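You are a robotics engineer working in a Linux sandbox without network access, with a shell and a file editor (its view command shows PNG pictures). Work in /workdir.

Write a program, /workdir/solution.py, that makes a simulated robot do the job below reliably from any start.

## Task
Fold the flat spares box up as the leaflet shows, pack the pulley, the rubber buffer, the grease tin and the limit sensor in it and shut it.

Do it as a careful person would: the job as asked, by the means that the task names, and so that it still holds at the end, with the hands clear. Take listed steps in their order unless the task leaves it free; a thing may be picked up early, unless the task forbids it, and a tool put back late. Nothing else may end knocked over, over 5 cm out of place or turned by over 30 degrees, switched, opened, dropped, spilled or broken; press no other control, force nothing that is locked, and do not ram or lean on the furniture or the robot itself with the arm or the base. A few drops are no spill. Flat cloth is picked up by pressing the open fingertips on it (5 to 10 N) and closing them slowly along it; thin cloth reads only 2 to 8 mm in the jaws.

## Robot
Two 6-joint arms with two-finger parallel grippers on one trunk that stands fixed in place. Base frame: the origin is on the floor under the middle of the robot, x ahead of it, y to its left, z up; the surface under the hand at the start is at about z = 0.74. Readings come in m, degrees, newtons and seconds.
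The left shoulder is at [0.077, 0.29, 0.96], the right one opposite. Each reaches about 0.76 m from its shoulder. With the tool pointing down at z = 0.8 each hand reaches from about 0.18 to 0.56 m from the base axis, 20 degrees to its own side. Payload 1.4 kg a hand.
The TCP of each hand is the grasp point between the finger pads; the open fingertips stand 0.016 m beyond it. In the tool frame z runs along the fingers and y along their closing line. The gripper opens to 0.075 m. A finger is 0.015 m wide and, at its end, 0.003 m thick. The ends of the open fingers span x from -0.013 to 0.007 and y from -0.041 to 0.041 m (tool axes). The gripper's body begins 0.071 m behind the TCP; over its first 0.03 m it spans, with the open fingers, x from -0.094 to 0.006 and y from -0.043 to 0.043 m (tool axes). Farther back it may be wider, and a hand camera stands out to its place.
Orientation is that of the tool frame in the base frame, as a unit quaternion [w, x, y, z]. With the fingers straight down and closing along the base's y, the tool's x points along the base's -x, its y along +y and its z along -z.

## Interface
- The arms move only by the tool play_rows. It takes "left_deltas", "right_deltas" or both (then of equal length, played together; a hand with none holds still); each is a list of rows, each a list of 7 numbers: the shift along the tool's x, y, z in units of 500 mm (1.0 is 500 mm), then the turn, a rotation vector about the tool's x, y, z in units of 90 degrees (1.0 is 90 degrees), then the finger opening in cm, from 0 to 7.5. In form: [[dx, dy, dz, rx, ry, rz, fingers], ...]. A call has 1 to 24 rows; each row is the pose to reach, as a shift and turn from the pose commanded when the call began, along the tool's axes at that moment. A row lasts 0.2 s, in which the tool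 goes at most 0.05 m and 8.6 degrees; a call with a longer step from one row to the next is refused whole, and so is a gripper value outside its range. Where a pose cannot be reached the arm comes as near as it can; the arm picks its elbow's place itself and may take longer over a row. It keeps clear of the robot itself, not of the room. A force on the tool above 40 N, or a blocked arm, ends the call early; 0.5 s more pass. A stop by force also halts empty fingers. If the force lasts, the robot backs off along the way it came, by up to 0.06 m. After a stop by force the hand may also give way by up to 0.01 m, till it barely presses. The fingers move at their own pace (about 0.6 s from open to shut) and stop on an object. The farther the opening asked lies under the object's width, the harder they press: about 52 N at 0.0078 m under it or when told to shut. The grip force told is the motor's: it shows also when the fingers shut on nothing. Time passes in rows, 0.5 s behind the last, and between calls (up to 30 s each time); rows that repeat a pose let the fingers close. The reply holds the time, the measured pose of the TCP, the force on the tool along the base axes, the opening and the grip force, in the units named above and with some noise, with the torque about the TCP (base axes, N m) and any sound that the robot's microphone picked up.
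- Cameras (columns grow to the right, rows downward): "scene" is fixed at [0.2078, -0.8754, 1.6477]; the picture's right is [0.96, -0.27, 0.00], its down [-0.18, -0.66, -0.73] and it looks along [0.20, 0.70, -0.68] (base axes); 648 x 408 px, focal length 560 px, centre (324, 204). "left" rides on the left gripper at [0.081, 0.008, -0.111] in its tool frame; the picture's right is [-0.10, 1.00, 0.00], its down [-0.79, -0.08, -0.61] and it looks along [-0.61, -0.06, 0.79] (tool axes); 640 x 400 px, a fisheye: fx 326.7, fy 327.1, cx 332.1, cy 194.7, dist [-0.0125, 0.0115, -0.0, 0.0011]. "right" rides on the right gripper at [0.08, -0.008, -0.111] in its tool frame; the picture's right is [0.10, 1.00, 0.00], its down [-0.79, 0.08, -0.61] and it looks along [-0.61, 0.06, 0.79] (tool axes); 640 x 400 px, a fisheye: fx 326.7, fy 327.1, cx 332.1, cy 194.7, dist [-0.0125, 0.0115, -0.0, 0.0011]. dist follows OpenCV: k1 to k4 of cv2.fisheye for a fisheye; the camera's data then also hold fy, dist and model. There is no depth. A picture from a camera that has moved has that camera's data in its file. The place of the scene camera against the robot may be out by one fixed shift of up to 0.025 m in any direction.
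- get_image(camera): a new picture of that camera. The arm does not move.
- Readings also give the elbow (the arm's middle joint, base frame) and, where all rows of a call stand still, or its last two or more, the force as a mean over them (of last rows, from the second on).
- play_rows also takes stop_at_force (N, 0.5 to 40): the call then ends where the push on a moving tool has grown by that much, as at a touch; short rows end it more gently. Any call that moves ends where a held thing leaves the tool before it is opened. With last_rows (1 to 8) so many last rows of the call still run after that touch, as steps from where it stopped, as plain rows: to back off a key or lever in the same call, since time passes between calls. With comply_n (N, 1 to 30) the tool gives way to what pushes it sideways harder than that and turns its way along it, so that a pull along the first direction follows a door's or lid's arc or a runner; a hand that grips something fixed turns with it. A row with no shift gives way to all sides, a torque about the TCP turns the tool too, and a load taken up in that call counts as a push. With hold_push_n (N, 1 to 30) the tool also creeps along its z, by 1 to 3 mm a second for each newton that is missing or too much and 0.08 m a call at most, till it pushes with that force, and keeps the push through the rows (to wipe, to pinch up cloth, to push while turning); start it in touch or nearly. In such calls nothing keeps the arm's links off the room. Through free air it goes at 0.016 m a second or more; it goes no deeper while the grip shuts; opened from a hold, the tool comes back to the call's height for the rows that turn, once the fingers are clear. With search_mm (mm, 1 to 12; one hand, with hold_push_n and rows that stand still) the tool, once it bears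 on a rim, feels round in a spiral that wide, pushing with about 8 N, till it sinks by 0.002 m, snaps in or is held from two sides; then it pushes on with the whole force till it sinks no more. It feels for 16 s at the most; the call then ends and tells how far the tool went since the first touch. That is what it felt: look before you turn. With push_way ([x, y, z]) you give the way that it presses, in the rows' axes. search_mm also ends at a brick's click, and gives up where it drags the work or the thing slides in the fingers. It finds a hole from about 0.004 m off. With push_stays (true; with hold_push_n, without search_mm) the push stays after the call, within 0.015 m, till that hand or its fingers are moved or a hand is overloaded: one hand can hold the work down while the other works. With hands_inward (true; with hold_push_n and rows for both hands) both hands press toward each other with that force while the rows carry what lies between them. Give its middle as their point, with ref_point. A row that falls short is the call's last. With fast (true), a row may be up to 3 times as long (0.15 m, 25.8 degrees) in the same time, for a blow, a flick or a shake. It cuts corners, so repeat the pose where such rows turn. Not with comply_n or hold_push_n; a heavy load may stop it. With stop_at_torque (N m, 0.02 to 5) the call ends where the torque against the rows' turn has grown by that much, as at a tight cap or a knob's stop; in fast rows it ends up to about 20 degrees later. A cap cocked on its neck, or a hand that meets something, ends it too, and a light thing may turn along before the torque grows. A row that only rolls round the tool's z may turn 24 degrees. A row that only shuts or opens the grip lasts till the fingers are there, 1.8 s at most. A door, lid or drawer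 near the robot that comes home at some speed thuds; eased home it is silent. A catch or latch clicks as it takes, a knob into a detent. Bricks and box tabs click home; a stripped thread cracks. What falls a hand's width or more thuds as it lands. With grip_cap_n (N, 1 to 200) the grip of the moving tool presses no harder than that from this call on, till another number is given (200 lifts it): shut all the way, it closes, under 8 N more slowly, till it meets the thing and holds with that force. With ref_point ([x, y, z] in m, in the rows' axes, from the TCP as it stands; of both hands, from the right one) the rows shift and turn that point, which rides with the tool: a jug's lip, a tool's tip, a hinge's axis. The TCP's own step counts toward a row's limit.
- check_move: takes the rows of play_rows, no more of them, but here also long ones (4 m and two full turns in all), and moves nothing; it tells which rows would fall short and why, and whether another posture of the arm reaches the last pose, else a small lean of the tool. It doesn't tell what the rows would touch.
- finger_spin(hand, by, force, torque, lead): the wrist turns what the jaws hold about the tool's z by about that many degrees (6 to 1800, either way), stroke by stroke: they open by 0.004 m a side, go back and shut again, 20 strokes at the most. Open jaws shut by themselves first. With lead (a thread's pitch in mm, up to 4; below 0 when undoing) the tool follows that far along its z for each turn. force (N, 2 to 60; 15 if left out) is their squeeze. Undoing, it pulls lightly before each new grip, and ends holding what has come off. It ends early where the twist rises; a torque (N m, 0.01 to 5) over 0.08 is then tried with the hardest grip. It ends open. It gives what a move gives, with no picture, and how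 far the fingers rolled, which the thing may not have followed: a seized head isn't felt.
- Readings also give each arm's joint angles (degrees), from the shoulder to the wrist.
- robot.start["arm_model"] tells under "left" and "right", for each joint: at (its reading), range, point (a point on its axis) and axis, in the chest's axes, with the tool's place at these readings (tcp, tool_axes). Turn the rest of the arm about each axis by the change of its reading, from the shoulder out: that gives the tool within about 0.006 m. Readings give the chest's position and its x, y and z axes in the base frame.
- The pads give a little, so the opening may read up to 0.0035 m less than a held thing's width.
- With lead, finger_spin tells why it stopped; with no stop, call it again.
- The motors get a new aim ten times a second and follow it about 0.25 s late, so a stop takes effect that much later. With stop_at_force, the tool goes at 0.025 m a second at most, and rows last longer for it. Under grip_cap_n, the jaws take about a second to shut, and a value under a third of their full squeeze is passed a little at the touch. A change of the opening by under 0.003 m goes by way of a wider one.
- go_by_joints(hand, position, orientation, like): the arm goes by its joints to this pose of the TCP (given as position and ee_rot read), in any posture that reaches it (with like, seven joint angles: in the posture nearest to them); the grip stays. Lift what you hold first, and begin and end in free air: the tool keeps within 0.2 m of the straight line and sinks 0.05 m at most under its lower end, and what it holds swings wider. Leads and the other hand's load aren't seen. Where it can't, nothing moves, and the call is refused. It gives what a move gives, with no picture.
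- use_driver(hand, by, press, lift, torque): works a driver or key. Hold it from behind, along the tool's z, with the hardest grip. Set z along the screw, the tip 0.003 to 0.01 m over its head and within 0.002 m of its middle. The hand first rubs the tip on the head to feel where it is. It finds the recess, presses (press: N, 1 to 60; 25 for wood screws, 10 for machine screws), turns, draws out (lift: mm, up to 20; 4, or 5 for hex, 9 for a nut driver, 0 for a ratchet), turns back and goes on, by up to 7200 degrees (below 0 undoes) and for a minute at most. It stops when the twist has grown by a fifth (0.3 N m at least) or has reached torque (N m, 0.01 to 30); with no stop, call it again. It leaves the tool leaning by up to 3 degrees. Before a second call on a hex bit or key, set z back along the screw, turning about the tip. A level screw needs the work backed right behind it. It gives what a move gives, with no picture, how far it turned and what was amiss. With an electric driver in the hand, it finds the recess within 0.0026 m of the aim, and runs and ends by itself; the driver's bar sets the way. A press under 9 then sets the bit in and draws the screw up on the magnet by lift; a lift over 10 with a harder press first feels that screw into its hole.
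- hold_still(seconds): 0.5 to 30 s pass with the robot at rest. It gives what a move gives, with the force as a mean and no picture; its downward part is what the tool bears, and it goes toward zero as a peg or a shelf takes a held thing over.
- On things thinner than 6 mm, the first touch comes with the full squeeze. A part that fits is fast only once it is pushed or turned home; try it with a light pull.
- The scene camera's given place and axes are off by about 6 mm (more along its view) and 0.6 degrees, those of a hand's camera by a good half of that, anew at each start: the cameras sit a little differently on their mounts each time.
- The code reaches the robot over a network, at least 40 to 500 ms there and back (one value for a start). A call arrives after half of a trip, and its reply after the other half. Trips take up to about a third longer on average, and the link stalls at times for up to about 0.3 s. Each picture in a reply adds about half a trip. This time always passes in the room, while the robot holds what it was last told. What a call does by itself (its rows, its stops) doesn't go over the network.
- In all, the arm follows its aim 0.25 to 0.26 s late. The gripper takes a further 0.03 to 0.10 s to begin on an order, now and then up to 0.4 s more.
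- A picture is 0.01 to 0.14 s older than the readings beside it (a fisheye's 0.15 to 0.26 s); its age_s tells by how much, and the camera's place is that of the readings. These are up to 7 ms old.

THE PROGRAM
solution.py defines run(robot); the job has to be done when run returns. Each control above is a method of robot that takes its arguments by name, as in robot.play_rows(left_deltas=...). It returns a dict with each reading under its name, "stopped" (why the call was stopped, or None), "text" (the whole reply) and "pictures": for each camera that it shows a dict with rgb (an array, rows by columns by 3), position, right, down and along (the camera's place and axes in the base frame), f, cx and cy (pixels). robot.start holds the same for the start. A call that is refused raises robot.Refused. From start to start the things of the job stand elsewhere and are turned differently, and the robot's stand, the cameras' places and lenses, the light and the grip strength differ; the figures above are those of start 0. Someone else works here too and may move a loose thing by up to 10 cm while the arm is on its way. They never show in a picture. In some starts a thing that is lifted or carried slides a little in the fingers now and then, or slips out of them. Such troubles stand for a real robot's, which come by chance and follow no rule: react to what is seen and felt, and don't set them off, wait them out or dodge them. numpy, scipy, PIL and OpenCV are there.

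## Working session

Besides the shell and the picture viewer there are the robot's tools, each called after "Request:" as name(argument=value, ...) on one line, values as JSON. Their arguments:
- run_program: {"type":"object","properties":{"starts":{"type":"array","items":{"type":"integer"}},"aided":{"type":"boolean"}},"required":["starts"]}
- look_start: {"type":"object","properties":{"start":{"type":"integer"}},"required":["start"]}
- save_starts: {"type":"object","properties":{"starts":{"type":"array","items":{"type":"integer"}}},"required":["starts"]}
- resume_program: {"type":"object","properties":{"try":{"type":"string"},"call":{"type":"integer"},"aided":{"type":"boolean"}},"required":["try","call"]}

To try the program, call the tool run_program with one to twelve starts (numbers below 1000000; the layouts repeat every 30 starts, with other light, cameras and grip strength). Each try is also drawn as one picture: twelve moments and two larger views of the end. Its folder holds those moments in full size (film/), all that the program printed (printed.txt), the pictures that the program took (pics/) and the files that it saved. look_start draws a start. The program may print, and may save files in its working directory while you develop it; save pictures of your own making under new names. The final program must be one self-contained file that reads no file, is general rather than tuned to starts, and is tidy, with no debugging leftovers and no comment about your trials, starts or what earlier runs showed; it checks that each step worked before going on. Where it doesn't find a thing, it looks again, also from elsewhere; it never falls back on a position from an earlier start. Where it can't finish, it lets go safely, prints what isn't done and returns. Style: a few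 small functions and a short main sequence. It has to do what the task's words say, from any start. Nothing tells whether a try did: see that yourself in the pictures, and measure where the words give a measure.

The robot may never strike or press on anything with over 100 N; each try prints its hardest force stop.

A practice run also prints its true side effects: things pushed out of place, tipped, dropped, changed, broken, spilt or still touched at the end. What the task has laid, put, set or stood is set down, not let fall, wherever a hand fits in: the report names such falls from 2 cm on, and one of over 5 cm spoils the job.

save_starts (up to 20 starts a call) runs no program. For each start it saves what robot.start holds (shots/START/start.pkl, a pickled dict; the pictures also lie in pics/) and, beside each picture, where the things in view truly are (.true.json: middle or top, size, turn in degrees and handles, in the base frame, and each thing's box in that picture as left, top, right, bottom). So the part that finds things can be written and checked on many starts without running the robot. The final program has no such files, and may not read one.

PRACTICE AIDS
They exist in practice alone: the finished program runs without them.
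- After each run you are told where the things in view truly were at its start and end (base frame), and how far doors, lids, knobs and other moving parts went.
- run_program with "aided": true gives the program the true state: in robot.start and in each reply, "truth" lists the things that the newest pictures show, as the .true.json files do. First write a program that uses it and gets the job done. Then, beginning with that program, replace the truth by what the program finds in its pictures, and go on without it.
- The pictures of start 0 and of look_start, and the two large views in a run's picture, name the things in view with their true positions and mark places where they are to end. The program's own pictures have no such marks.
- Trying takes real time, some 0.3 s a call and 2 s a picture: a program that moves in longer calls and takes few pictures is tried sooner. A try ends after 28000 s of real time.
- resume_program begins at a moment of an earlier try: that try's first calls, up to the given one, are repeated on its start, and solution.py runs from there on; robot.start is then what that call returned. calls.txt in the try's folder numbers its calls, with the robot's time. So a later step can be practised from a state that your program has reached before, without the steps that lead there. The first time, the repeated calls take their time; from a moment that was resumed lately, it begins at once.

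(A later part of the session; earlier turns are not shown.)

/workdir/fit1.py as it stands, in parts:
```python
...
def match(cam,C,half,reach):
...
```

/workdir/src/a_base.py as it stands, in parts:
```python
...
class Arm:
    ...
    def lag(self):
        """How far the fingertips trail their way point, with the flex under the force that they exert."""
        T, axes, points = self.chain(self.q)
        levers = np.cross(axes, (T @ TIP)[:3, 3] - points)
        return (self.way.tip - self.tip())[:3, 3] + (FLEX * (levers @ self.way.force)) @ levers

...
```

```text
truly, at the end (base frame, m): flat spares box middle [0.365, 0.009, 0.741], turned 178.0 degrees; flat spares box inside top [0.365, 0.007, 0.743], turned 178.0 degrees; flat spares box wall top middle [0.368, 0.082, 0.789], turned to 86.8 degrees (shut 90.0, open 0.0); orange bridge bar middle [0.4, 0.33, 0.744], turned 0.0 degrees; flat spares box front wall middle [0.369, 0.086, 0.765], turned to 89.4 degrees (shut 90.0, open 0.0); flat spares box inner wall middle [0.368, 0.079, 0.766], turned to 92.3 degrees (shut 90.0, open 0.0); flat spares box lid flap middle [0.368, 0.074, 0.768], turned to 86.5 degrees (shut 90.0, open 0.0); white guide roller middle [0.475, 0.29, 0.746], turned -90.0 degrees; flat spares box back wall middle [0.362, -0.069, 0.765], turned to 87.3 degrees (shut 90.0, open 0.0); flat spares box right back ear middle [0.317, -0.063, 0.765], turned to 89.4 degrees (shut 90.0, open 0.0); brass spacer middle [0.475, 0.365, 0.746], turned -90.0 degrees; flat spares box lid middle [0.365, 0.002, 0.788], turned to 93.1 degrees (shut 90.0, open 0.0); flat spares box right lid wing middle [0.299, 0.008, 0.77], turned to 91.5 degrees (shut 90.0, open 0.0); flat spares box right side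 middle [0.294, 0.012, 0.765], turned to 89.3 degrees (shut 90.0, open 0.0); white guide roller middle [0.55, 0.29, 0.746], turned -90.0 degrees; flat spares box left side middle [0.437, 0.006, 0.765], turned to 89.3 degrees (shut 90.0, open 0.0)
truly, parts that move: flat spares box right front ear turns from 90 (shut) to 0 (open) degrees: -0 at the start, -18.7 to 135.9 on the way, 89.6 at the end; flat spares box right side turns from 90 (shut) to 0 (open) degrees: -0 at the start, -0 to 143.6 on the way, 89.3 at the end; flat spares box front wall turns from 90 (shut) to 0 (open) degrees: -0 at the start, -0.2 to 94.3 on the way, 89.4 at the end; flat spares box right back ear turns from 90 (shut) to 0 (open) degrees: 0 at the start, -18.7 to 172 on the way, 89.4 at the end; flat spares box wall top turns from 90 (shut) to 0 (open) degrees: -0 at the start, -0.2 to 90.5 on the way, 86.8 at the end; flat spares box inner wall turns from 90 (shut) to 0 (open) degrees: -0 at the start, -0.3 to 106.4 on the way, 92.3 at the end; flat spares box lid turns from 90 (shut) to 0 (open) degrees: -0 at the start, -0.4 to 93.1 on the way, 93.1 at the end; flat spares box lid flap turns from 90 (shut) to 0 (open) degrees: 0 at the start, 0 to 122.2 on the way, 86.5 at the end

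start 20: the program ran to its end; ended at 545 s after 327 calls; force stops 0; side effects: none; picture: runs/091_start20/film.png
truly, at the start (base frame, m): flat spares box middle [0.406, 0.11, 0.741], turned 164.0 degrees; pulley middle [0.555, 0.285, 0.749], turned 129.0 degrees; flat spares box inside top [0.405, 0.108, 0.743], turned 164.0 degrees; rubber buffer middle [0.641, -0.052, 0.749], turned -178.0 degrees; grease tin middle [0.572, -0.051, 0.749], turned 152.0 degrees; limit sensor middle [0.587, 0.051, 0.748], turned 65.0 degrees; flat spares box right front ear middle [0.342, 0.234, 0.741], turned to -0.0 degrees (shut 90.0, open 0.0); flat spares box inner wall middle [0.448, 0.258, 0.741], turned to 0.0 degrees (shut 90.0, open 0.0); flat spares box wall top middle [0.44, 0.232, 0.741], turned to -0.0 degrees (shut 90.0, open 0.0); flat spares box front wall middle [0.433, 0.206, 0.741], turned to -0.0 degrees (shut 90.0, open 0.0); white guide roller middle [0.425, 0.39, 0.746], turned -90.0 degrees; flat spares box right side middle [0.314, 0.135, 0.741], turned to -0.0 degrees (shut 90.0, open 0.0); orange bridge bar middle [0.35, 0.43, 0.744], turned 0.0 degrees; white guide roller middle [0.5, 0.39, 0.746], turned -90.0 degrees; orange t-shirt middle [0.51, -0.608, 0.766], its own corners (two of the hem, then the upper outer ends) [[0.455, -0.631, 0.746], [0.481, -0.584, 0.742], [0.519, -0.641, 0.741], [0.509, -0.462, 0.747]], the middle of its top edge [0.55, -0.57, 0.742], 20% lying open; flat spares box left front ear middle [0.525, 0.183, 0.741], turned to -0.0 degrees (shut 90.0, open 0.0)
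truly, at the end (base frame, m): flat spares box middle [0.343, 0.014, 0.741], turned -179.0 degrees; flat spares box inside top [0.343, 0.012, 0.743], turned -179.0 degrees; flat spares box wall top middle [0.342, 0.088, 0.789], turned to 82.3 degrees (shut 90.0, open 0.0); flat spares box front wall middle [0.342, 0.091, 0.765], turned to 89.4 degrees (shut 90.0, open 0.0); flat spares box right front ear middle [0.299, 0.087, 0.765], turned to 89.6 degrees (shut 90.0, open 0.0); flat spares box inner wall middle [0.342, 0.084, 0.766], turned to 96.8 degrees (shut 90.0, open 0.0); flat spares box back wall middle [0.344, -0.063, 0.765], turned to 88.2 degrees (shut 90.0, open 0.0); white guide roller middle [0.425, 0.39, 0.746], turned -90.0 degrees; orange bridge bar middle [0.35, 0.43, 0.744], turned 0.0 degrees; flat spares box lid middle [0.343, 0.008, 0.786], turned to 94.1 degrees (shut 90.0, open 0.0); flat spares box right side middle [0.271, 0.013, 0.765], turned to 89.6 degrees (shut 90.0, open 0.0); flat spares box right lid wing middle [0.276, 0.009, 0.768], turned to 90.9 degrees (shut 90.0, open 0.0); flat spares box left side middle [0.414, 0.015, 0.765], turned to 89.6 degrees (shut 90.0, open 0.0); white guide roller middle [0.5, 0.39, 0.746], turned -90.0 degrees; brass spacer middle [0.425, 0.465, 0.746], turned -90.0 degrees; brass spacer middle [0.5, 0.465, 0.746], turned -90.0 degrees
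truly, parts that move: flat spares box right front ear turns from 90 (shut) to 0 (open) degrees: -0 at the start, -18.8 to 136.4 on the way, 89.6 at the end; flat spares box inner wall turns from 90 (shut) to 0 (open) degrees: 0 at the start, -0.4 to 121 on the way, 96.8 at the end; flat spares box wall top turns from 90 (shut) to 0 (open) degrees: -0 at the start, -0.6 to 88.7 on the way, 82.3 at the end; flat spares box front wall turns from 90 (shut) to 0 (open) degrees: -0 at the start, -0.3 to 92.1 on the way, 89.4 at the end; flat spares box right side turns from 90 (shut) to 0 (open) degrees: -0 at the start, -0 to 143.6 on the way, 89.6 at the end; flat spares box left front ear turns from 90 (shut) to 0 (open) degrees: -0 at the start, -14.5 to 142 on the way, 89.6 at the end; flat spares box lid flap turns from 90 (shut) to 0 (open) degrees: 0 at the start, 0 to 116.9 on the way, 85.7 at the end; flat spares box right lid wing turns from 90 (shut) to 0 (open) degrees: 0 at the start, 0 to 172 on the way, 90.9 at the end

start 21: the program ran to its end; ended at 563 s after 323 calls; force stops 0; side effects: none; picture: runs/091_start21/film.png
truly, at the start (base frame, m): flat spares box middle [0.361, 0.042, 0.741], turned -178.0 degrees; pulley middle [0.494, 0.211, 0.749], turned -113.0 degrees; flat spares box inside top [0.361, 0.04, 0.743], turned -178.0 degrees; rubber buffer middle [0.556, 0.2, 0.749], turned -163.0 degrees; grease tin middle [0.523, 0.128, 0.749], turned -125.0 degrees; limit sensor middle [0.587, -0.021, 0.748], turned 30.0 degrees; flat spares box right back ear middle [0.27, -0.061, 0.741], turned to 0.0 degrees (shut 90.0, open 0.0); flat spares box back wall middle [0.364, -0.058, 0.741], turned to -0.0 degrees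 (shut 90.0, open 0.0); flat spares box right side middle [0.266, 0.039, 0.741], turned to -0.0 degrees (shut 90.0, open 0.0); flat spares box right lid wing middle [0.283, -0.159, 0.741], turned to 0.0 degrees (shut 90.0, open 0.0); flat spares box lid middle [0.367, -0.153, 0.741], turned to 0.0 degrees (shut 90.0, open 0.0); flat spares box inner wall middle [0.356, 0.195, 0.741], turned to 0.0 degrees (shut 90.0, open 0.0); flat spares box wall top middle [0.357, 0.169, 0.741], turned to -0.0 degrees (shut 90.0, open 0.0); flat spares box front wall middle [0.358, 0.142, 0.741], turned to -0.0 degrees (shut 90.0, open 0.0); flat spares box right front ear middle [0.263, 0.141, 0.741], turned to -0.0 degrees (shut 90.0, open 0.0); flat spares box left back ear middle [0.459, -0.055, 0.741], turned to 0.0 degrees (shut 90.0, open 0.0)
truly, at the end (base frame, m): flat spares box middle [0.38, 0.063, 0.741], turned 179.0 degrees; pulley middle [0.485, 0.262, 0.749], turned -112.0 degrees; flat spares box inside top [0.38, 0.061, 0.743], turned 179.0 degrees; rubber buffer middle [0.556, 0.2, 0.749], turned -163.0 degrees; grease tin middle [0.539, 0.13, 0.749], turned -124.0 degrees; limit sensor middle [0.587, -0.021, 0.748], turned 30.0 degrees; flat spares box wall top middle [0.382, 0.167, 0.782], turned to 54.9 degrees (shut 90.0, open 0.0); flat spares box inner wall middle [0.382, 0.144, 0.793], turned to 52.3 degrees (shut 90.0, open 0.0); flat spares box right front ear middle [0.335, 0.142, 0.769], turned to 80.8 degrees (shut 90.0, open 0.0); flat spares box lid flap middle [0.373, -0.222, 0.742], turned to 0.1 degrees (shut 90.0, open 0.0); flat spares box front wall middle [0.382, 0.154, 0.76], turned to 52.5 degrees (shut 90.0, open 0.0); flat spares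 box left front ear middle [0.428, 0.14, 0.769], turned to 80.8 degrees (shut 90.0, open 0.0); flat spares box right lid wing middle [0.291, -0.133, 0.742], turned to 0.1 degrees (shut 90.0, open 0.0); flat spares box lid middle [0.375, -0.132, 0.742], turned to -0.1 degrees (shut 90.0, open 0.0); white guide roller middle [0.425, 0.34, 0.746], turned -90.0 degrees; orange bridge bar middle [0.35, 0.38, 0.744], turned 0.0 degrees
truly, parts that move: flat spares box right back ear turns from 90 (shut) to 0 (open) degrees: 0 at the start, -17.3 to 133 on the way, 67.2 at the end; flat spares box back wall turns from 90 (shut) to 0 (open) degrees: -0 at the start, -1.1 to 0.4 on the way, 0.1 at the end; flat spares box right side turns from 90 (shut) to 0 (open) degrees: -0 at the start, -0 to 142.9 on the way, 81.3 at the end; flat spares box right lid wing turns from 90 (shut) to 0 (open) degrees: 0 at the start, 0 to 0.1 on the way, 0.1 at the end; flat spares box lid turns from 90 (shut) to 0 (open) degrees: 0 at the start, -0.5 to 0.2 on the way, -0.1 at the end; flat spares box inner wall turns from 90 (shut) to 0 (open) degrees: 0 at the start, -0.3 to 92.7 on the way, 52.3 at the end; flat spares box wall top turns from 90 (shut) to 0 (open) degrees: -0 at the start, -0.6 to 97.6 on the way, 54.9 at the end; flat spares box front wall turns from 90 (shut) to 0 (open) degrees: -0 at the start, -0.5 to 92.9 on the way, 52.5 at the end

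start 22: the program ran to its end; ended at 619 s after 305 calls; force stops 0; side effects: none; picture: runs/091_start22/film.png
truly, at the start (base frame, m): flat spares box middle [0.344, 0.098, 0.741], turned 153.0 degrees; pulley middle [0.419, 0.361, 0.749], turned -113.0 degrees; flat spares box inside top [0.343, 0.097, 0.743], turned 153.0 degrees; rubber buffer middle [0.569, 0.288, 0.749], turned 68.0 degrees; grease tin middle [0.569, -0.044, 0.749], turned 173.0 degrees; limit sensor middle [0.589, 0.061, 0.748], turned -163.0 degrees; flat spares box right front ear middle [0.307, 0.233, 0.741], turned to -0.0 degrees (shut 90.0, open 0.0); flat spares box inner wall middle [0.415, 0.235, 0.741], turned to 0.0 degrees (shut 90.0, open 0.0); flat spares box wall top middle [0.402, 0.211, 0.741], turned to -0.0 degrees (shut 90.0, open 0.0); flat spares box front wall middle [0.39, 0.187, 0.741], turned to -0.0 degrees (shut 90.0, open 0.0); white guide roller middle [0.375, 0.44, 0.746], turned -90.0 degrees; flat spares box right side middle [0.259, 0.142, 0.741], turned to -0.0 degrees (shut 90.0, open 0.0); orange bridge bar middle [0.3, 0.48, 0.744], turned 0.0 degrees; white guide roller middle [0.45, 0.44, 0.746], turned -90.0 degrees; orange t-shirt middle [0.46, -0.558, 0.766], its own corners (two of the hem, then the upper outer ends) [[0.405, -0.581, 0.746], [0.431, -0.534, 0.742], [0.469, -0.591, 0.741], [0.459, -0.412, 0.747]], the middle of its top edge [0.5, -0.52, 0.742], 20% lying open; flat spares box left front ear middle [0.475, 0.145, 0.741], turned to -0.0 degrees (shut 90.0, open 0.0)
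truly, at the end (base frame, m): flat spares box middle [0.327, 0.008, 0.741], turned -179.0 degrees; flat spares box inside top [0.327, 0.007, 0.743], turned -179.0 degrees; flat spares box wall top middle [0.326, 0.082, 0.789], turned to 85.4 degrees (shut 90.0, open 0.0); flat spares box front wall middle [0.325, 0.085, 0.765], turned to 89.4 degrees (shut 90.0, open 0.0); flat spares box inner wall middle [0.326, 0.078, 0.766], turned to 93.7 degrees (shut 90.0, open 0.0); flat spares box lid flap middle [0.326, 0.074, 0.768], turned to 87.0 degrees (shut 90.0, open 0.0); flat spares box back wall middle [0.328, -0.069, 0.765], turned to 88.0 degrees (shut 90.0, open 0.0); flat spares box right back ear middle [0.283, -0.066, 0.765], turned to 90.3 degrees (shut 90.0, open 0.0); flat spares box lid middle [0.327, 0.002, 0.788], turned to 92.8 degrees (shut 90.0, open 0.0); white guide roller middle [0.375, 0.44, 0.746], turned -90.0 degrees; flat spares box right lid wing middle [0.261, 0.003, 0.77], turned to 92.5 degrees (shut 90.0, open 0.0); flat spares box right side middle [0.255, 0.007, 0.765], turned to 89.3 degrees (shut 90.0, open 0.0); flat spares box left side middle [0.399, 0.009, 0.765], turned to 89.3 degrees (shut 90.0, open 0.0); orange bridge bar middle [0.3, 0.48, 0.744], turned 0.0 degrees; white guide roller middle [0.45, 0.44, 0.746], turned -90.0 degrees; brass spacer middle [0.375, 0.515, 0.746], turned -90.0 degrees
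truly, parts that move: flat spares box right front ear turns from 90 (shut) to 0 (open) degrees: -0 at the start, -19.9 to 136.5 on the way, 89.6 at the end; flat spares box inner wall turns from 90 (shut) to 0 (open) degrees: 0 at the start, -0.3 to 108.3 on the way, 93.7 at the end; flat spares box wall top turns from 90 (shut) to 0 (open) degrees: -0 at the start, -0.3 to 88.6 on the way, 85.4 at the end; flat spares box front wall turns from 90 (shut) to 0 (open) degrees: -0 at the start, -0.3 to 90.4 on the way, 89.4 at the end; flat spares box right side turns from 90 (shut) to 0 (open) degrees: -0 at the start, -0 to 144 on the way, 89.3 at the end; flat spares box left front ear turns from 90 (shut) to 0 (open) degrees: -0 at the start, -13.2 to 137.5 on the way, 89.6 at the end; flat spares box lid flap turns from 90 (shut) to 0 (open) degrees: 0 at the start, 0 to 117.6 on the way, 87 at the end; flat spares box lid turns from 90 (shut) to 0 (open) degrees: -0 at the start, -0.5 to 92.8 on the way, 92.8 at the end

start 25: the program ran to its end; ended at 657 s after 336 calls; force stops 0; side effects: none; picture: runs/091_start25/film.png
truly, at the start (base frame, m): flat spares box middle [0.355, -0.011, 0.741], turned 173.0 degrees; pulley middle [0.551, 0.063, 0.749], turned -20.0 degrees; flat spares box inside top [0.355, -0.013, 0.743], turned 173.0 degrees; rubber buffer middle [0.5, -0.039, 0.749], turned -81.0 degrees; grease tin middle [0.505, -0.13, 0.749], turned -9.0 degrees; limit sensor middle [0.521, -0.237, 0.748], turned -156.0 degrees; flat spares box right side middle [0.261, 0.0, 0.741], turned to -0.0 degrees (shut 90.0, open 0.0); flat spares box right front ear middle [0.273, 0.101, 0.741], turned to -0.0 degrees (shut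 90.0, open 0.0); flat spares box front wall middle [0.367, 0.088, 0.741], turned to -0.0 degrees (shut 90.0, open 0.0); flat spares box lid middle [0.333, -0.205, 0.741], turned to -0.0 degrees (shut 90.0, open 0.0); flat spares box right lid wing middle [0.248, -0.198, 0.741], turned to 0.0 degrees (shut 90.0, open 0.0); flat spares box back wall middle [0.344, -0.111, 0.741], turned to -0.0 degrees (shut 90.0, open 0.0); flat spares box right back ear middle [0.249, -0.099, 0.741], turned to 0.0 degrees (shut 90.0, open 0.0); flat spares box wall top middle [0.37, 0.115, 0.741], turned to -0.0 degrees (shut 90.0, open 0.0); flat spares box inner wall middle [0.373, 0.141, 0.741], turned to 0.0 degrees (shut 90.0, open 0.0); flat spares box left lid wing middle [0.417, -0.218, 0.741], turned to 0.0 degrees (shut 90.0, open 0.0)
truly, at the end (base frame, m): flat spares box middle [0.336, 0.008, 0.741], turned -178.0 degrees; flat spares box inside top [0.337, 0.006, 0.743], turned -178.0 degrees; orange bridge bar middle [0.35, 0.28, 0.744], turned 0.0 degrees; flat spares box wall top middle [0.333, 0.082, 0.789], turned to 82.9 degrees (shut 90.0, open 0.0); white guide roller middle [0.425, 0.24, 0.746], turned -90.0 degrees; brass spacer middle [0.425, 0.315, 0.746], turned -90.0 degrees; flat spares box front wall middle [0.333, 0.085, 0.765], turned to 89.4 degrees (shut 90.0, open 0.0); flat spares box inner wall middle [0.333, 0.078, 0.766], turned to 96.2 degrees (shut 90.0, open 0.0); flat spares box back wall middle [0.34, -0.069, 0.765], turned to 88.0 degrees (shut 90.0, open 0.0); flat spares box right back ear middle [0.294, -0.067, 0.765], turned to 90.3 degrees (shut 90.0, open 0.0); white guide roller middle [0.5, 0.24, 0.746], turned -90.0 degrees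; brass spacer middle [0.5, 0.315, 0.746], turned -90.0 degrees; flat spares box lid middle [0.337, 0.002, 0.786], turned to 94.0 degrees (shut 90.0, open 0.0); flat spares box right lid wing middle [0.27, 0.001, 0.768], turned to 91.6 degrees (shut 90.0, open 0.0); flat spares box right side middle [0.265, 0.005, 0.765], turned to 89.5 degrees (shut 90.0, open 0.0); flat spares box left side middle [0.408, 0.011, 0.765], turned to 89.5 degrees (shut 90.0, open 0.0)
truly, parts that move: flat spares box right side turns from 90 (shut) to 0 (open) degrees: -0 at the start, -0 to 143.2 on the way, 89.5 at the end; flat spares box right front ear turns from 90 (shut) to 0 (open) degrees: -0 at the start, -18.3 to 138 on the way, 89.6 at the end; flat spares box front wall turns from 90 (shut) to 0 (open) degrees: -0 at the start, -0.6 to 98.1 on the way, 89.4 at the end; flat spares box lid turns from 90 (shut) to 0 (open) degrees: -0 at the start, -0.5 to 94 on the way, 94 at the end; flat spares box right lid wing turns from 90 (shut) to 0 (open) degrees: 0 at the start, 0 to 172 on the way, 91.6 at the end; flat spares box back wall turns from 90 (shut) to 0 (open) degrees: -0 at the start, -0.2 to 90.6 on the way, 88 at the end; flat spares box right back ear turns from 90 (shut) to 0 (open) degrees: 0 at the start, -18.3 to 171.8 on the way, 90.3 at the end; flat spares box wall top turns from 90 (shut) to 0 (open) degrees: -0 at the start, -0.8 to 88.3 on the way, 82.9 at the end

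start 27: the program ran to its end; ended at 572 s after 341 calls; force stops 0; side effects: none; picture: runs/091_start27/film.png
truly, at the start (base frame, m): flat spares box middle [0.29, 0.02, 0.741], turned 165.0 degrees; pulley middle [0.527, 0.132, 0.749], turned -137.0 degrees; flat spares box inside top [0.29, 0.018, 0.743], turned 165.0 degrees; rubber buffer middle [0.486, -0.161, 0.749], turned 157.0 degrees; grease tin middle [0.462, -0.027, 0.749], turned 73.0 degrees; limit sensor middle [0.513, 0.054, 0.748], turned 111.0 degrees; flat spares box left lid wing middle [0.323, -0.194, 0.741], turned to 0.0 degrees (shut 90.0, open 0.0); flat spares box left back ear middle [0.357, -0.101, 0.741], turned to 0.0 degrees (shut 90.0, open 0.0); flat spares box lid middle [0.241, -0.169, 0.741], turned to 0.0 degrees (shut 90.0, open 0.0); flat spares box back wall middle [0.265, -0.077, 0.741], turned to -0.0 degrees (shut 90.0, open 0.0); brass spacer middle [0.325, 0.415, 0.746], turned -90.0 degrees; orange bridge bar middle [0.25, 0.38, 0.744], turned 0.0 degrees; flat spares box lid flap middle [0.218, -0.257, 0.741], turned to 0.0 degrees (shut 90.0, open 0.0); flat spares box right lid wing middle [0.158, -0.151, 0.741], turned to 0.0 degrees (shut 90.0, open 0.0); flat spares box left side middle [0.383, -0.004, 0.741], turned to -0.0 degrees (shut 90.0, open 0.0); flat spares box right back ear middle [0.173, -0.053, 0.741], turned to 0.0 degrees (shut 90.0, open 0.0)
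truly, at the end (base frame, m): flat spares box middle [0.343, 0.005, 0.741], turned -180.0 degrees; flat spares box inside top [0.343, 0.004, 0.743], turned -180.0 degrees; flat spares box wall top middle [0.343, 0.079, 0.789], turned to 82.7 degrees (shut 90.0, open 0.0); white guide roller middle [0.325, 0.34, 0.746], turned -90.0 degrees; white guide roller middle [0.4, 0.34, 0.746], turned -90.0 degrees; flat spares box front wall middle [0.343, 0.082, 0.765], turned to 89.4 degrees (shut 90.0, open 0.0); flat spares box inner wall middle [0.343, 0.075, 0.766], turned to 96.4 degrees (shut 90.0, open 0.0); flat spares box lid flap middle [0.343, 0.071, 0.766], turned to 85.9 degrees (shut 90.0, open 0.0); flat spares box back wall middle [0.344, -0.072, 0.765], turned to 87.4 degrees (shut 90.0, open 0.0); orange bridge bar middle [0.25, 0.38, 0.744], turned 0.0 degrees; steel thumb nut middle [0.47, 0.35, 0.747], turned 90.0 degrees; brass spacer middle [0.325, 0.415, 0.746], turned -90.0 degrees; brass spacer middle [0.4, 0.415, 0.746], turned -90.0 degrees; flat spares box lid middle [0.343, -0.002, 0.787], turned to 93.8 degrees (shut 90.0, open 0.0); steel thumb nut middle [0.47, 0.41, 0.747], turned 90.0 degrees; flat spares box right side middle [0.272, 0.005, 0.765], turned to 89.4 degrees (shut 90.0, open 0.0)
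truly, parts that move: flat spares box left lid wing turns from 90 (shut) to 0 (open) degrees: 0 at the start, 0 to 172 on the way, 90.6 at the end; flat spares box left back ear turns from 90 (shut) to 0 (open) degrees: 0 at the start, -15.3 to 172 on the way, 89.5 at the end; flat spares box lid turns from 90 (shut) to 0 (open) degrees: 0 at the start, -0.5 to 93.8 on the way, 93.8 at the end; flat spares box back wall turns from 90 (shut) to 0 (open) degrees: -0 at the start, -1.7 to 90.5 on the way, 87.4 at the end; flat spares box lid flap turns from 90 (shut) to 0 (open) degrees: 0 at the start, 0 to 99.8 on the way, 85.9 at the end; flat spares box right lid wing turns from 90 (shut) to 0 (open) degrees: 0 at the start, 0 to 172 on the way, 90.7 at the end; flat spares box left side turns from 90 (shut) to 0 (open) degrees: -0 at the start, -0 to 142.1 on the way, 89 at the end; flat spares box right back ear turns from 90 (shut) to 0 (open) degrees: 0 at the start, -19 to 172 on the way, 89.6 at the end

start 29: the program ran to its end; ended at 622 s after 352 calls; force stops 0; side effects: none; picture: runs/091_start29/film.png
truly, at the start (base frame, m): flat spares box middle [0.377, 0.002, 0.741], turned 159.0 degrees; pulley middle [0.576, 0.082, 0.749], turned 97.0 degrees; flat spares box inside top [0.377, 0.001, 0.743], turned 159.0 degrees; rubber buffer middle [0.581, 0.213, 0.749], turned 175.0 degrees; grease tin middle [0.579, 0.016, 0.749], turned -94.0 degrees; limit sensor middle [0.512, -0.14, 0.748], turned -153.0 degrees; flat spares box back wall middle [0.342, -0.092, 0.741], turned to -0.0 degrees (shut 90.0, open 0.0); flat spares box right back ear middle [0.253, -0.058, 0.741], turned to 0.0 degrees (shut 90.0, open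 0.0); flat spares box lid middle [0.309, -0.181, 0.741], turned to 0.0 degrees (shut 90.0, open 0.0); flat spares box right lid wing middle [0.228, -0.154, 0.741], turned to 0.0 degrees (shut 90.0, open 0.0); flat spares box left back ear middle [0.431, -0.124, 0.741], turned to 0.0 degrees (shut 90.0, open 0.0); flat spares box right side middle [0.288, 0.036, 0.741], turned to -0.0 degrees (shut 90.0, open 0.0); flat spares box left lid wing middle [0.387, -0.213, 0.741], turned to 0.0 degrees (shut 90.0, open 0.0); flat spares box right front ear middle [0.324, 0.131, 0.741], turned to -0.0 degrees (shut 90.0, open 0.0); flat spares box left side middle [0.466, -0.031, 0.741], turned to -0.0 degrees (shut 90.0, open 0.0); flat spares box lid flap middle [0.277, -0.265, 0.741], turned to 0.0 degrees (shut 90.0, open 0.0)
truly, at the end (base frame, m): flat spares box middle [0.338, 0.004, 0.741], turned 179.0 degrees; flat spares box inside top [0.338, 0.002, 0.743], turned 179.0 degrees; white guide roller middle [0.375, 0.29, 0.746], turned -90.0 degrees; orange bridge bar middle [0.3, 0.33, 0.744], turned 0.0 degrees; flat spares box wall top middle [0.339, 0.077, 0.789], turned to 83.5 degrees (shut 90.0, open 0.0); flat spares box front wall middle [0.339, 0.081, 0.765], turned to 89.4 degrees (shut 90.0, open 0.0); white guide roller middle [0.45, 0.29, 0.746], turned -90.0 degrees; brass spacer middle [0.375, 0.365, 0.746], turned -90.0 degrees; flat spares box inner wall middle [0.339, 0.074, 0.766], turned to 95.6 degrees (shut 90.0, open 0.0); flat spares box back wall middle [0.337, -0.074, 0.765], turned to 87.4 degrees (shut 90.0, open 0.0); flat spares box right back ear middle [0.292, -0.069, 0.765], turned to 89.4 degrees (shut 90.0, open 0.0); brass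 spacer middle [0.45, 0.365, 0.746], turned -90.0 degrees; steel thumb nut middle [0.52, 0.3, 0.747], turned 90.0 degrees; flat spares box lid middle [0.338, -0.003, 0.786], turned to 94.2 degrees (shut 90.0, open 0.0); flat spares box right side middle [0.266, 0.005, 0.765], turned to 89.7 degrees (shut 90.0, open 0.0); steel thumb nut middle [0.52, 0.36, 0.747], turned 90.0 degrees
truly, parts that move: flat spares box back wall turns from 90 (shut) to 0 (open) degrees: -0 at the start, -1.9 to 90.5 on the way, 87.4 at the end; flat spares box right back ear turns from 90 (shut) to 0 (open) degrees: 0 at the start, -19.9 to 172 on the way, 89.4 at the end; flat spares box lid turns from 90 (shut) to 0 (open) degrees: 0 at the start, -0.6 to 94.2 on the way, 94.2 at the end; flat spares box right lid wing turns from 90 (shut) to 0 (open) degrees: 0 at the start, 0 to 172 on the way, 90.9 at the end; flat spares box left back ear turns from 90 (shut) to 0 (open) degrees: 0 at the start, -18.8 to 172 on the way, 89.4 at the end; flat spares box right side turns from 90 (shut) to 0 (open) degrees: -0 at the start, -0 to 144.1 on the way, 89.7 at the end; flat spares box left lid wing turns from 90 (shut) to 0 (open) degrees: 0 at the start, 0 to 172 on the way, 91 at the end; flat spares box right front ear turns from 90 (shut) to 0 (open) degrees: -0 at the start, -20 to 135.9 on the way, 89.6 at the end
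```

```bash
cd /workdir; for d in runs/091_*; do echo "== $d"; grep -E "MISHAP|CRASH|UNFINISHED|DONE|LOST|40 N|passed its limit|refused" $d/out.txt | cut -c1-140; done
```

```text
== runs/091_start1
146 MISHAP the inner wall sprang back
340 DONE
== runs/091_start15
320 DONE
== runs/091_start19
114 MISHAP the far side is not up
376 DONE
== runs/091_start20
323 DONE
== runs/091_start21
152 MISHAP the inner wall sprang back
196 MISHAP the inner wall sprang back
239 MISHAP the inner wall sprang back
279 MISHAP the inner wall sprang back
319 MISHAP the inner wall sprang back
319 UNFINISHED the inner wall sprang back
== runs/091_start22
301 DONE
== runs/091_start25
332 DONE
== runs/091_start27
337 DONE
== runs/091_start29
144 MISHAP the inner wall sprang back
348 DONE
== runs/091_start3
339 DONE
== runs/091_start5
290 DONE
== runs/091_start8
164 MISHAP the inner wall sprang back
208 MISHAP the inner wall sprang back
251 MISHAP the inner wall sprang back
474 DONE
```

```bash
cd /workdir; for s in 21 8 1 29 3 5 15; do echo == $s; awk '/SAVE fold_ears/{f=1} f{print} /SAVE fold_front|UNFINISHED/{exit}' runs/091_start$s/det.txt | grep -E "roll_inner|press_ridge|SAVE|MISHAP|inspect|heard|raise_front_wall l|pinch" | cut -c1-175 > /tmp/f$s.txt; done; head -36 /tmp/f21.txt; echo; cat /tmp/f3.txt
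```

```text
== 21
== 8
== 1
== 29
== 3
== 5
== 15
123 == SAVE fold_ears [352 38 0] cpu 13
125 raise_front_wall l 0.97 d[-1 -0 1] inner=11(-0+13)  
129 raise_front_wall l 0.97 d[-0 -2 -0] front=26(26) inner=46(23+22)  
130 roll_inner_wall | L [18 174 33] lag[0 -2 1] w41.4 F[-5 -2 2] want[0 0 0] | r [-6 -35 0] lag[2 1 -1] w0.0 F[-3 -1 20] want[0 0 18]
131 roll_inner_wall | L [15 80 59] lag[3 5 -4] w41.4 F[6 2 -3] want[0 4 0] | R [-7 -34 0] lag[3 2 -1] w0.0 F[-3 -3 19] want[-0 -3 18]
132 roll_inner_wall | L [15 61 45] lag[3 4 -3] w41.0 F[0 1 0] want[0 2 3] | R [-7 -34 -0] lag[3 1 -0] w0.0 F[-2 -4 21] want[-0 -1 18]
134 pinch_side | l [15 61 45] lag[3 4 -3] w41.0 F[-4 1 3] want[0 2 3] | R [77 -50 76] lag[0 0 -1] w45.0 F[1 2 2] want[0 0 0]
135 pinch_side | l [15 61 45] lag[3 3 -3] w41.0 F[-3 1 4] want[0 2 3] | R [75 -50 23] lag[2 -0 -1] w45.0 F[1 0 3] want[0 0 0]
136 pinch_side | l [15 61 45] lag[3 3 -3] w41.0 F[-3 1 3] want[0 2 3] | R [72 -49 21] lag[-1 -1 1] w7.2 F[6 3 -3] want[0 0 0]
137 roll_inner_wall | l [15 61 45] lag[3 3 -3] w41.0 F[-1 0 3] want[0 2 3] | R [75 -49 73] lag[-0 -1 2] w39.6 F[3 1 -4] want[0 0 0]
138 pinch_side | l [15 61 45] lag[3 3 -3] w41.0 F[-2 2 3] want[0 2 3] | R [-78 -50 73] lag[1 0 2] w44.6 F[5 5 -2] want[0 0 0]
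139 pinch_side | l [15 61 45] lag[3 3 -3] w41.0 F[-2 -0 5] want[0 2 3] | R [-78 -51 23] lag[1 1 -1] w44.6 F[0 -0 2] want[0 0 0]
140 pinch_side | l [16 61 45] lag[3 3 -3] w41.0 F[-1 1 3] want[0 2 3] | R [-73 -50 22] lag[1 0 0] w9.7 F[-3 -2 1] want[0 0 0]
141 roll_inner_wall | L [17 64 28] lag[3 8 -8] w15.1 F[-1 1 18] want[0 0 6] | r [-72 -51 22] lag[1 1 0] w2.5 F[-1 -1 1] want[0 0 0]
142 roll_inner_wall | l [16 65 28] lag[3 8 -8] w15.1 F[-0 1 19] want[0 0 6] | R [-73 -49 75] lag[-1 -1 -0] w40.3 F[0 0 -4] want[0 0 0]
143 press_ridge | l [17 65 28] lag[2 8 -8] w15.1 F[-0 1 19] want[0 0 6] | R [-45 41 93] lag[1 1 2] w0.0 F[0 -1 4] want[0 0 0]
144 press_ridge r 0.99 d[3 5 1] inner=180(97+62)  
145 press_ridge | l [18 68 28] lag[3 8 -8] w15.1 F[1 -1 19] want[0 0 6] | R [-32 77 54] lag[1 1 2] w0.0 F[-3 -4 5] want[0 0 0]
146 press_ridge | l [18 68 28] lag[3 8 -8] w15.1 F[3 1 18] want[0 0 6] | R [-34 72 37] lag[-2 -5 -7] w0.0 F[-5 -8 34] want[3 3 31]
147 press_ridge | L [18 69 27] lag[3 8 -7] w16.6 F[2 0 17] want[0 0 6] | r [-34 73 37] lag[-3 -6 -7] w0.0 F[-5 -8 32] want[3 3 31]
148 press_ridge | l [18 68 27] lag[3 9 -7] w16.6 F[6 -2 16] want[0 0 6] | R [-62 -6 110] lag[0 -2 -1] w0.0 F[5 4 -4] want[0 0 0]
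149 press_ridge | l [18 68 27] lag[3 9 -7] w16.6 F[6 -1 16] want[0 0 6] | R [-35 -274 200] lag[-0 -2 0] w0.0 F[-7 -0 -2] want[0 0 0]
150 press_ridge | L [19 76 69] lag[1 0 2] w39.6 F[1 0 -3] want[0 0 0] | r [-36 -276 200] lag[1 -1 0] w0.0 F[-6 -1 -2] want[0 0 0]
151 inspect | L [30 69 118] lag[0 1 2] w74.5 F[6 -2 -2] want[0 0 0] | r [-36 -276 200] lag[1 -1 0] w0.0 F[-5 1 -2] want[0 0 0]
152 inspect l 0.79 d[-6 -7 -1] front=50(52) inner=180(56+36) FFE=90(79) NS=88(80) NFE=90(80)  
152 MISHAP the inner wall sprang back
170 roll_inner_wall | L [17 126 42] lag[1 0 0] w41.4 F[0 -0 2] want[0 0 0] | r [-2 -35 -1] lag[2 1 0] w0.0 F[-2 -2 19] want[0 0 18]
171 roll_inner_wall | L [15 72 46] lag[3 4 -3] w41.8 F[-0 3 4] want[-0 4 0] | R [-2 -34 -1] lag[2 2 0] w0.0 F[-3 -4 19] want[-0 -3 18]
172 roll_inner_wall | L [16 61 41] lag[2 2 -2] w37.4 F[-0 2 1] want[-0 2 3] | R [-2 -34 -1] lag[2 1 0] w0.0 F[3 0 21] want[-0 -1 18]
174   ! pinch_side stopped in row 9 (left hand): the held thing left the tool; the commanded pose is now the measured one
176 pinch_side | l [16 61 41] lag[3 3 -2] w37.4 F[-1 2 2] want[-0 2 3] | R [76 -51 76] lag[1 1 -1] w45.4 F[-7 -4 0] want[0 0 0]
178 pinch_side | l [16 61 41] lag[2 3 -2] w37.4 F[-1 2 3] want[-0 2 3] | R [76 -51 23] lag[1 1 -1] w45.4 F[-0 -1 3] want[0 0 0]
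179 pinch_side | l [16 61 40] lag[2 3 -2] w37.4 F[-0 2 2] want[-0 2 3] | R [70 -51 20] lag[2 1 2] w18.7 F[5 2 -3] want[0 0 0]
180 roll_inner_wall | l [16 62 40] lag[2 2 -1] w37.1 F[1 1 2] want[-0 2 3] | R [76 -51 74] lag[-1 1 1] w40.0 F[-2 -1 -3] want[0 0 0]
181 pinch_side | l [16 62 40] lag[2 2 -1] w37.1 F[1 1 2] want[-0 2 3] | R [-78 -51 74] lag[1 1 1] w44.6 F[5 5 -1] want[0 0 0]
182 pinch_side | l [16 62 40] lag[2 2 -1] w37.1 F[1 1 2] want[-0 2 3] | R [-77 -51 21] lag[-0 1 1] w44.6 F[-1 1 3] want[0 0 0]

115 == SAVE fold_ears [380 33 -3] cpu 13
117 raise_front_wall l 0.98 d[-2 1 0] inner=11(-0+13)  
121 raise_front_wall l 0.96 d[-1 -3 -0] front=25(27) inner=49(10+36)  
122 roll_inner_wall | L [17 174 33] lag[1 -2 -0] w41.3 F[-6 -1 2] want[0 0 0] | r [-8 -33 0] lag[3 1 -1] w0.0 F[1 1 21] want[0 0 18]
123 roll_inner_wall | L [16 80 58] lag[2 5 -4] w41.3 F[5 3 -2] want[-0 4 0] | R [-8 -32 1] lag[3 2 -1] w0.0 F[2 0 17] want[0 -3 18]
124 roll_inner_wall | L [16 61 46] lag[2 4 -4] w41.3 F[4 2 2] want[-0 2 3] | R [-7 -33 0] lag[2 2 -1] w0.0 F[1 -0 20] want[0 -1 18]
126 pinch_side | l [16 61 46] lag[2 3 -4] w41.0 F[-1 0 2] want[-0 2 3] | R [79 -49 76] lag[-1 -1 -1] w45.1 F[-8 -5 0] want[0 0 0]
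127 pinch_side | l [16 61 46] lag[2 3 -4] w41.0 F[-2 -0 2] want[-0 2 3] | R [75 -50 23] lag[2 0 -1] w45.1 F[-6 -4 2] want[0 0 0]
128 pinch_side | l [16 61 46] lag[2 3 -4] w41.0 F[-1 1 2] want[-0 2 3] | R [69 -51 22] lag[2 1 -0] w2.4 F[5 3 -2] want[0 0 0]
129 roll_inner_wall | l [16 61 46] lag[2 3 -4] w41.0 F[-1 1 3] want[-0 2 3] | R [74 -50 73] lag[1 0 2] w40.3 F[0 -0 -4] want[0 0 0]
130 pinch_side | l [16 61 46] lag[2 3 -4] w41.0 F[-0 0 3] want[-0 2 3] | R [-80 -49 73] lag[3 -1 2] w44.2 F[4 5 -2] want[0 0 0]
131 pinch_side | l [16 61 46] lag[2 3 -4] w41.0 F[-1 -0 2] want[-0 2 3] | R [-80 -49 22] lag[3 -1 -0] w44.2 F[-0 -1 4] want[0 0 0]
132 pinch_side | l [16 61 46] lag[2 3 -4] w41.0 F[-1 0 2] want[-0 2 3] | R [-74 -50 22] lag[2 0 -0] w16.3 F[-5 -4 2] want[0 0 0]
133   ! roll_inner_wall stopped in row 13 (left hand): the held thing left the tool; the commanded pose is now the measured one
134 roll_inner_wall | L [22 69 16] lag[-2 4 4] w11.8 F[-3 -1 6] want[0 0 6] | r [-72 -51 22] lag[0 1 -0] w2.4 F[3 5 4] want[0 0 0]
135 roll_inner_wall | l [22 69 16] lag[-2 4 4] w11.5 F[-2 -1 7] want[0 0 6] | R [-76 -51 73] lag[2 1 2] w39.8 F[-0 -1 -4] want[0 0 0]
136 press_ridge | l [21 69 16] lag[-2 4 4] w11.3 F[-1 -1 7] want[0 0 6] | R [-46 41 93] lag[2 1 2] w0.0 F[0 -0 3] want[0 0 0]
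138 press_ridge r 0.96 d[3 5 1]   
139 press_ridge | l [23 73 16] lag[-2 3 4] w11.3 F[-2 -0 7] want[0 0 6] | R [-33 77 57] lag[3 1 -1] w0.0 F[-4 -6 6] want[0 0 0]
140   ! press_ridge stopped in row 9 (left hand): the held thing left the tool; the commanded pose is now the measured one
142 press_ridge | l [21 76 16] lag[0 0 3] w12.7 F[10 -2 4] want[0 0 6] | R [-38 74 38] lag[2 -7 -8] w0.0 F[-8 -6 33] want[3 3 31]
143   ! press_ridge heard: click, click
143 press_ridge | L [20 78 16] lag[1 -2 4] w14.9 F[-4 2 3] want[0 0 6] | r [-38 73 37] lag[2 -6 -6] w0.0 F[-5 -5 30] want[3 3 31]
144 press_ridge | l [20 78 16] lag[2 -2 3] w14.9 F[5 -2 3] want[0 0 6] | R [-64 -13 103] lag[2 4 7] w0.0 F[4 4 -3] want[0 0 0]
145 press_ridge | l [19 78 16] lag[2 -2 3] w14.9 F[4 -0 3] want[0 0 6] | R [-51 -273 203] lag[4 -0 -3] w0.0 F[-7 -1 -3] want[0 0 0]
147 press_ridge | L [21 76 66] lag[-1 -0 5] w40.3 F[0 -0 -3] want[0 0 0] | r [-47 -273 200] lag[-0 -1 0] w0.0 F[5 3 1] want[0 0 0]
149 inspect | L [30 69 119] lag[0 1 1] w74.9 F[10 -2 -0] want[0 0 0] | r [-47 -273 200] lag[0 -1 0] w0.0 F[5 3 1] want[0 0 0]
150 inspect l 0.98 d[-2 -6 -1] front=93(89)  
153 == SAVE fold_front [380 38 -5] cpu 14
```

View /workdir/runs/091_start21/film.png

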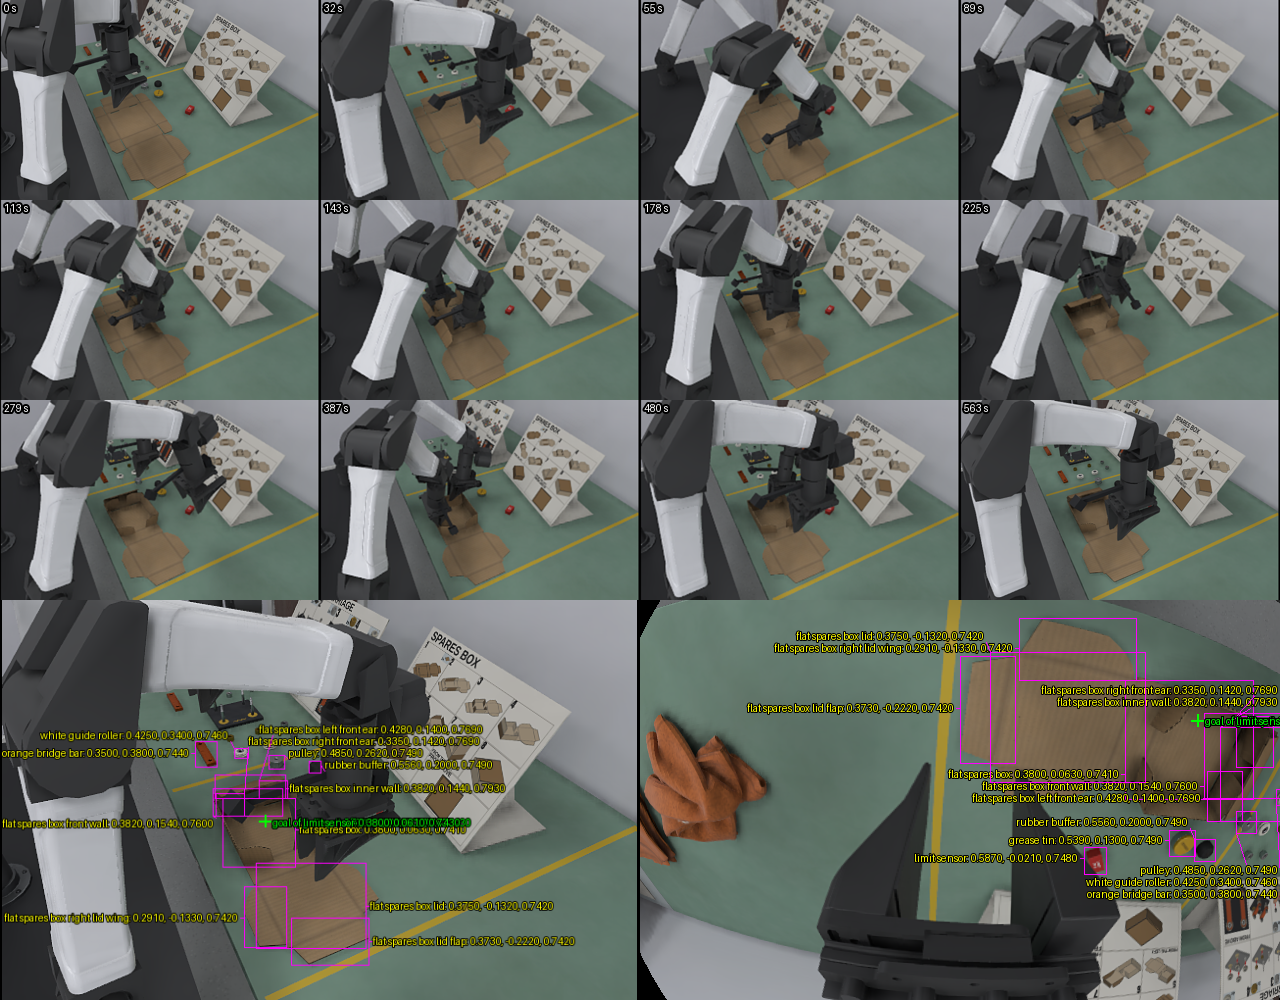

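```bash
cd /workdir; for d in runs/091_* runs/090_* runs/089_*; do echo "== ${d##*/}"; python3 - $d <<'E'
import sys,re
L=[l.rstrip() for l in open(sys.argv[1]+'/det.txt')]
out=''
for i,l in enumerate(L):
    if re.match(r'\d+ raise_front_wall l',l) and 'front=' in l: out+=' '.join(re.findall(r'(?:front|inner)=\S+',l))+' '
    m=re.match(r'\d+ roll_inner_wall \| L (\[.*?\]) lag(\[.*?\]) (w\S+) F(\[.*?\]) want\[-?0 -?0 6\]',l)
    if m: out+=f'roll {m[1]} lag{m[2]} {m[3]} F{m[4]} '
    if re.match(r'\d+ press_ridge r',l): out+=' '.join(re.findall(r'(?:front|inner)=\S+',l))+' '
    if 'heard' in l and 'click' in l: out+=l.split('!')[1].replace(' heard:','').replace('press_ridge','PR').replace('roll_inner_wall','RO')+' '
    if re.match(r'\d+ inspect l',l): out+='-> '+' '.join(re.findall(r'(?:front|inner)=\S+',l))+'\n'
print(out.strip())
E
done
```

```text
== 091_start1
front=25(26) inner=48(21+25) roll [17 68 26] lag[2 5 -6] w13.1 F[-3 -0 13] inner=180(75+96) -> front=49(52) inner=180(42+59)
roll [17 70 18] lag[2 2 1] w9.2 F[-5 1 4]   PR click, click -> front=90(89)
== 091_start15
front=21(24) inner=49(1+44) roll [17 60 31] lag[2 12 -11] w17.0 F[3 -2 24]   PR click, click -> front=92(89)
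== 091_start19
front=26(25) inner=46(21+24) roll [17 71 17] lag[2 1 3] w11.5 F[-13 4 1]   PR click, click -> front=91(89)
== 091_start20
front=25(26) inner=49(6+42) roll [16 64 30] lag[3 8 -10] w15.6 F[2 -3 22]   PR click, click -> front=91(89)
== 091_start21
front=26(26) inner=46(23+22) roll [17 64 28] lag[3 8 -8] w15.1 F[-1 1 18] inner=180(97+62) -> front=50(52) inner=180(56+36)
roll [18 66 27] lag[1 7 -7] w15.5 F[0 -1 18] inner=180(95+65) -> front=51(52) inner=180(57+37)
roll [16 65 27] lag[3 8 -7] w15.1 F[-1 1 18] inner=180(93+67) -> front=51(52) inner=180(57+44)
roll [17 66 27] lag[2 7 -7] w14.4 F[-0 -0 19] inner=180(86+77) -> front=52(52) inner=180(56+50)
roll [19 68 25] lag[-0 5 -5] w14.0 F[-1 -0 15] inner=180(80+87) -> front=51(52) inner=180(55+52)
== 091_start22
front=29(28) inner=47(25+20) roll [15 70 20] lag[5 3 -0] w11.1 F[-7 2 4]   PR click, click -> front=90(89)
== 091_start25
front=41(45) inner=25(6+16) roll [13 66 38] lag[6 7 -18] w14.0 F[6 -1 29]   PR click, click -> front=93(89)
== 091_start27
front=21(25) inner=49(3+43) roll [15 68 26] lag[4 4 -6] w11.2 F[-1 -1 12] inner=180(54+121)  PR click, click -> front=92(89)
== 091_start29
front=26(27) inner=48(8+38) roll [16 68 26] lag[3 5 -6] w11.4 F[1 -0 12]  -> front=46(51) inner=180(37+71)
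roll [23 71 18] lag[-4 2 2] w10.9 F[-7 2 2]   PR click, click -> front=91(89)
== 091_start3
front=25(27) inner=49(10+36) roll [22 69 16] lag[-2 4 4] w11.8 F[-3 -1 6]   PR click, click -> front=93(89)
== 091_start5
front=23(24) inner=47(24+24) roll [14 71 19] lag[5 2 1] w10.1 F[5 -3 3]   PR click, click -> front=92(89)
== 091_start8
front=22(25) inner=48(24+22) roll [22 69 18] lag[-3 3 2] w10.0 F[-10 2 2]  -> front=49(53) inner=180(39+66)
roll [16 71 25] lag[3 2 -5] w8.6 F[-2 1 14]  -> front=50(53) inner=180(40+67)
roll [18 71 17] lag[1 1 3] w10.6 F[1 -3 3]  -> front=50(53) inner=180(40+67)
roll [19 70 23] lag[0 2 -3] w11.4 F[-1 -0 10]  -> front=90(90)
 seat_tabs click, click
== 090_start14
front=27(27) inner=50(13+33) roll [15 68 21] lag[4 5 -2] w19.3 F[-2 0 4] inner=180(54+121)  PR click, click -> front=92(89)
== 090_start16
front=25(27) inner=48(8+37) roll [13 65 34] lag[6 8 -14] w18.0 F[4 0 26] inner=180(53+120)  PR click, click -> front=90(89)
== 090_start2
front=26(26) inner=47(11+35) roll [14 64 33] lag[5 8 -13] w16.8 F[3 -1 25] inner=180(54+120)  PR click, click -> front=91(89)
== 090_start24
front=25(27) inner=45(20+25) roll [21 72 18] lag[-1 1 2] w11.4 F[-9 2 4]  -> front=89(90)
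 seat_tabs click, click
== 090_start4
front=26(28) inner=51(5+43) roll [14 65 33] lag[5 8 -13] w16.7 F[2 -1 24]   PR click, click -> front=92(89)
== 090_start9
front=23(25) inner=47(22+24) roll [17 71 20] lag[2 1 0] w11.1 F[-7 1 7]   PR click, click -> front=92(89)
== 089_start13
front=23(26) inner=48(1+42) roll [18 66 27] lag[2 7 -7] w9.4 F[0 -2 14] inner=180(54+121)  PR click, click -> front=90(89)
== 089_start2

== 089_start23
front=26(27) inner=47(10+36) roll [17 65 31] lag[3 8 -11] w15.3 F[0 -1 21] inner=180(54+120)  PR click, click -> front=92(89)
== 089_start28
front=28(26) inner=49(28+19) roll [21 70 18] lag[-1 3 2] w11.2 F[-9 2 5]   PR click, click -> front=91(89)
== 089_start4

== 089_start9
```

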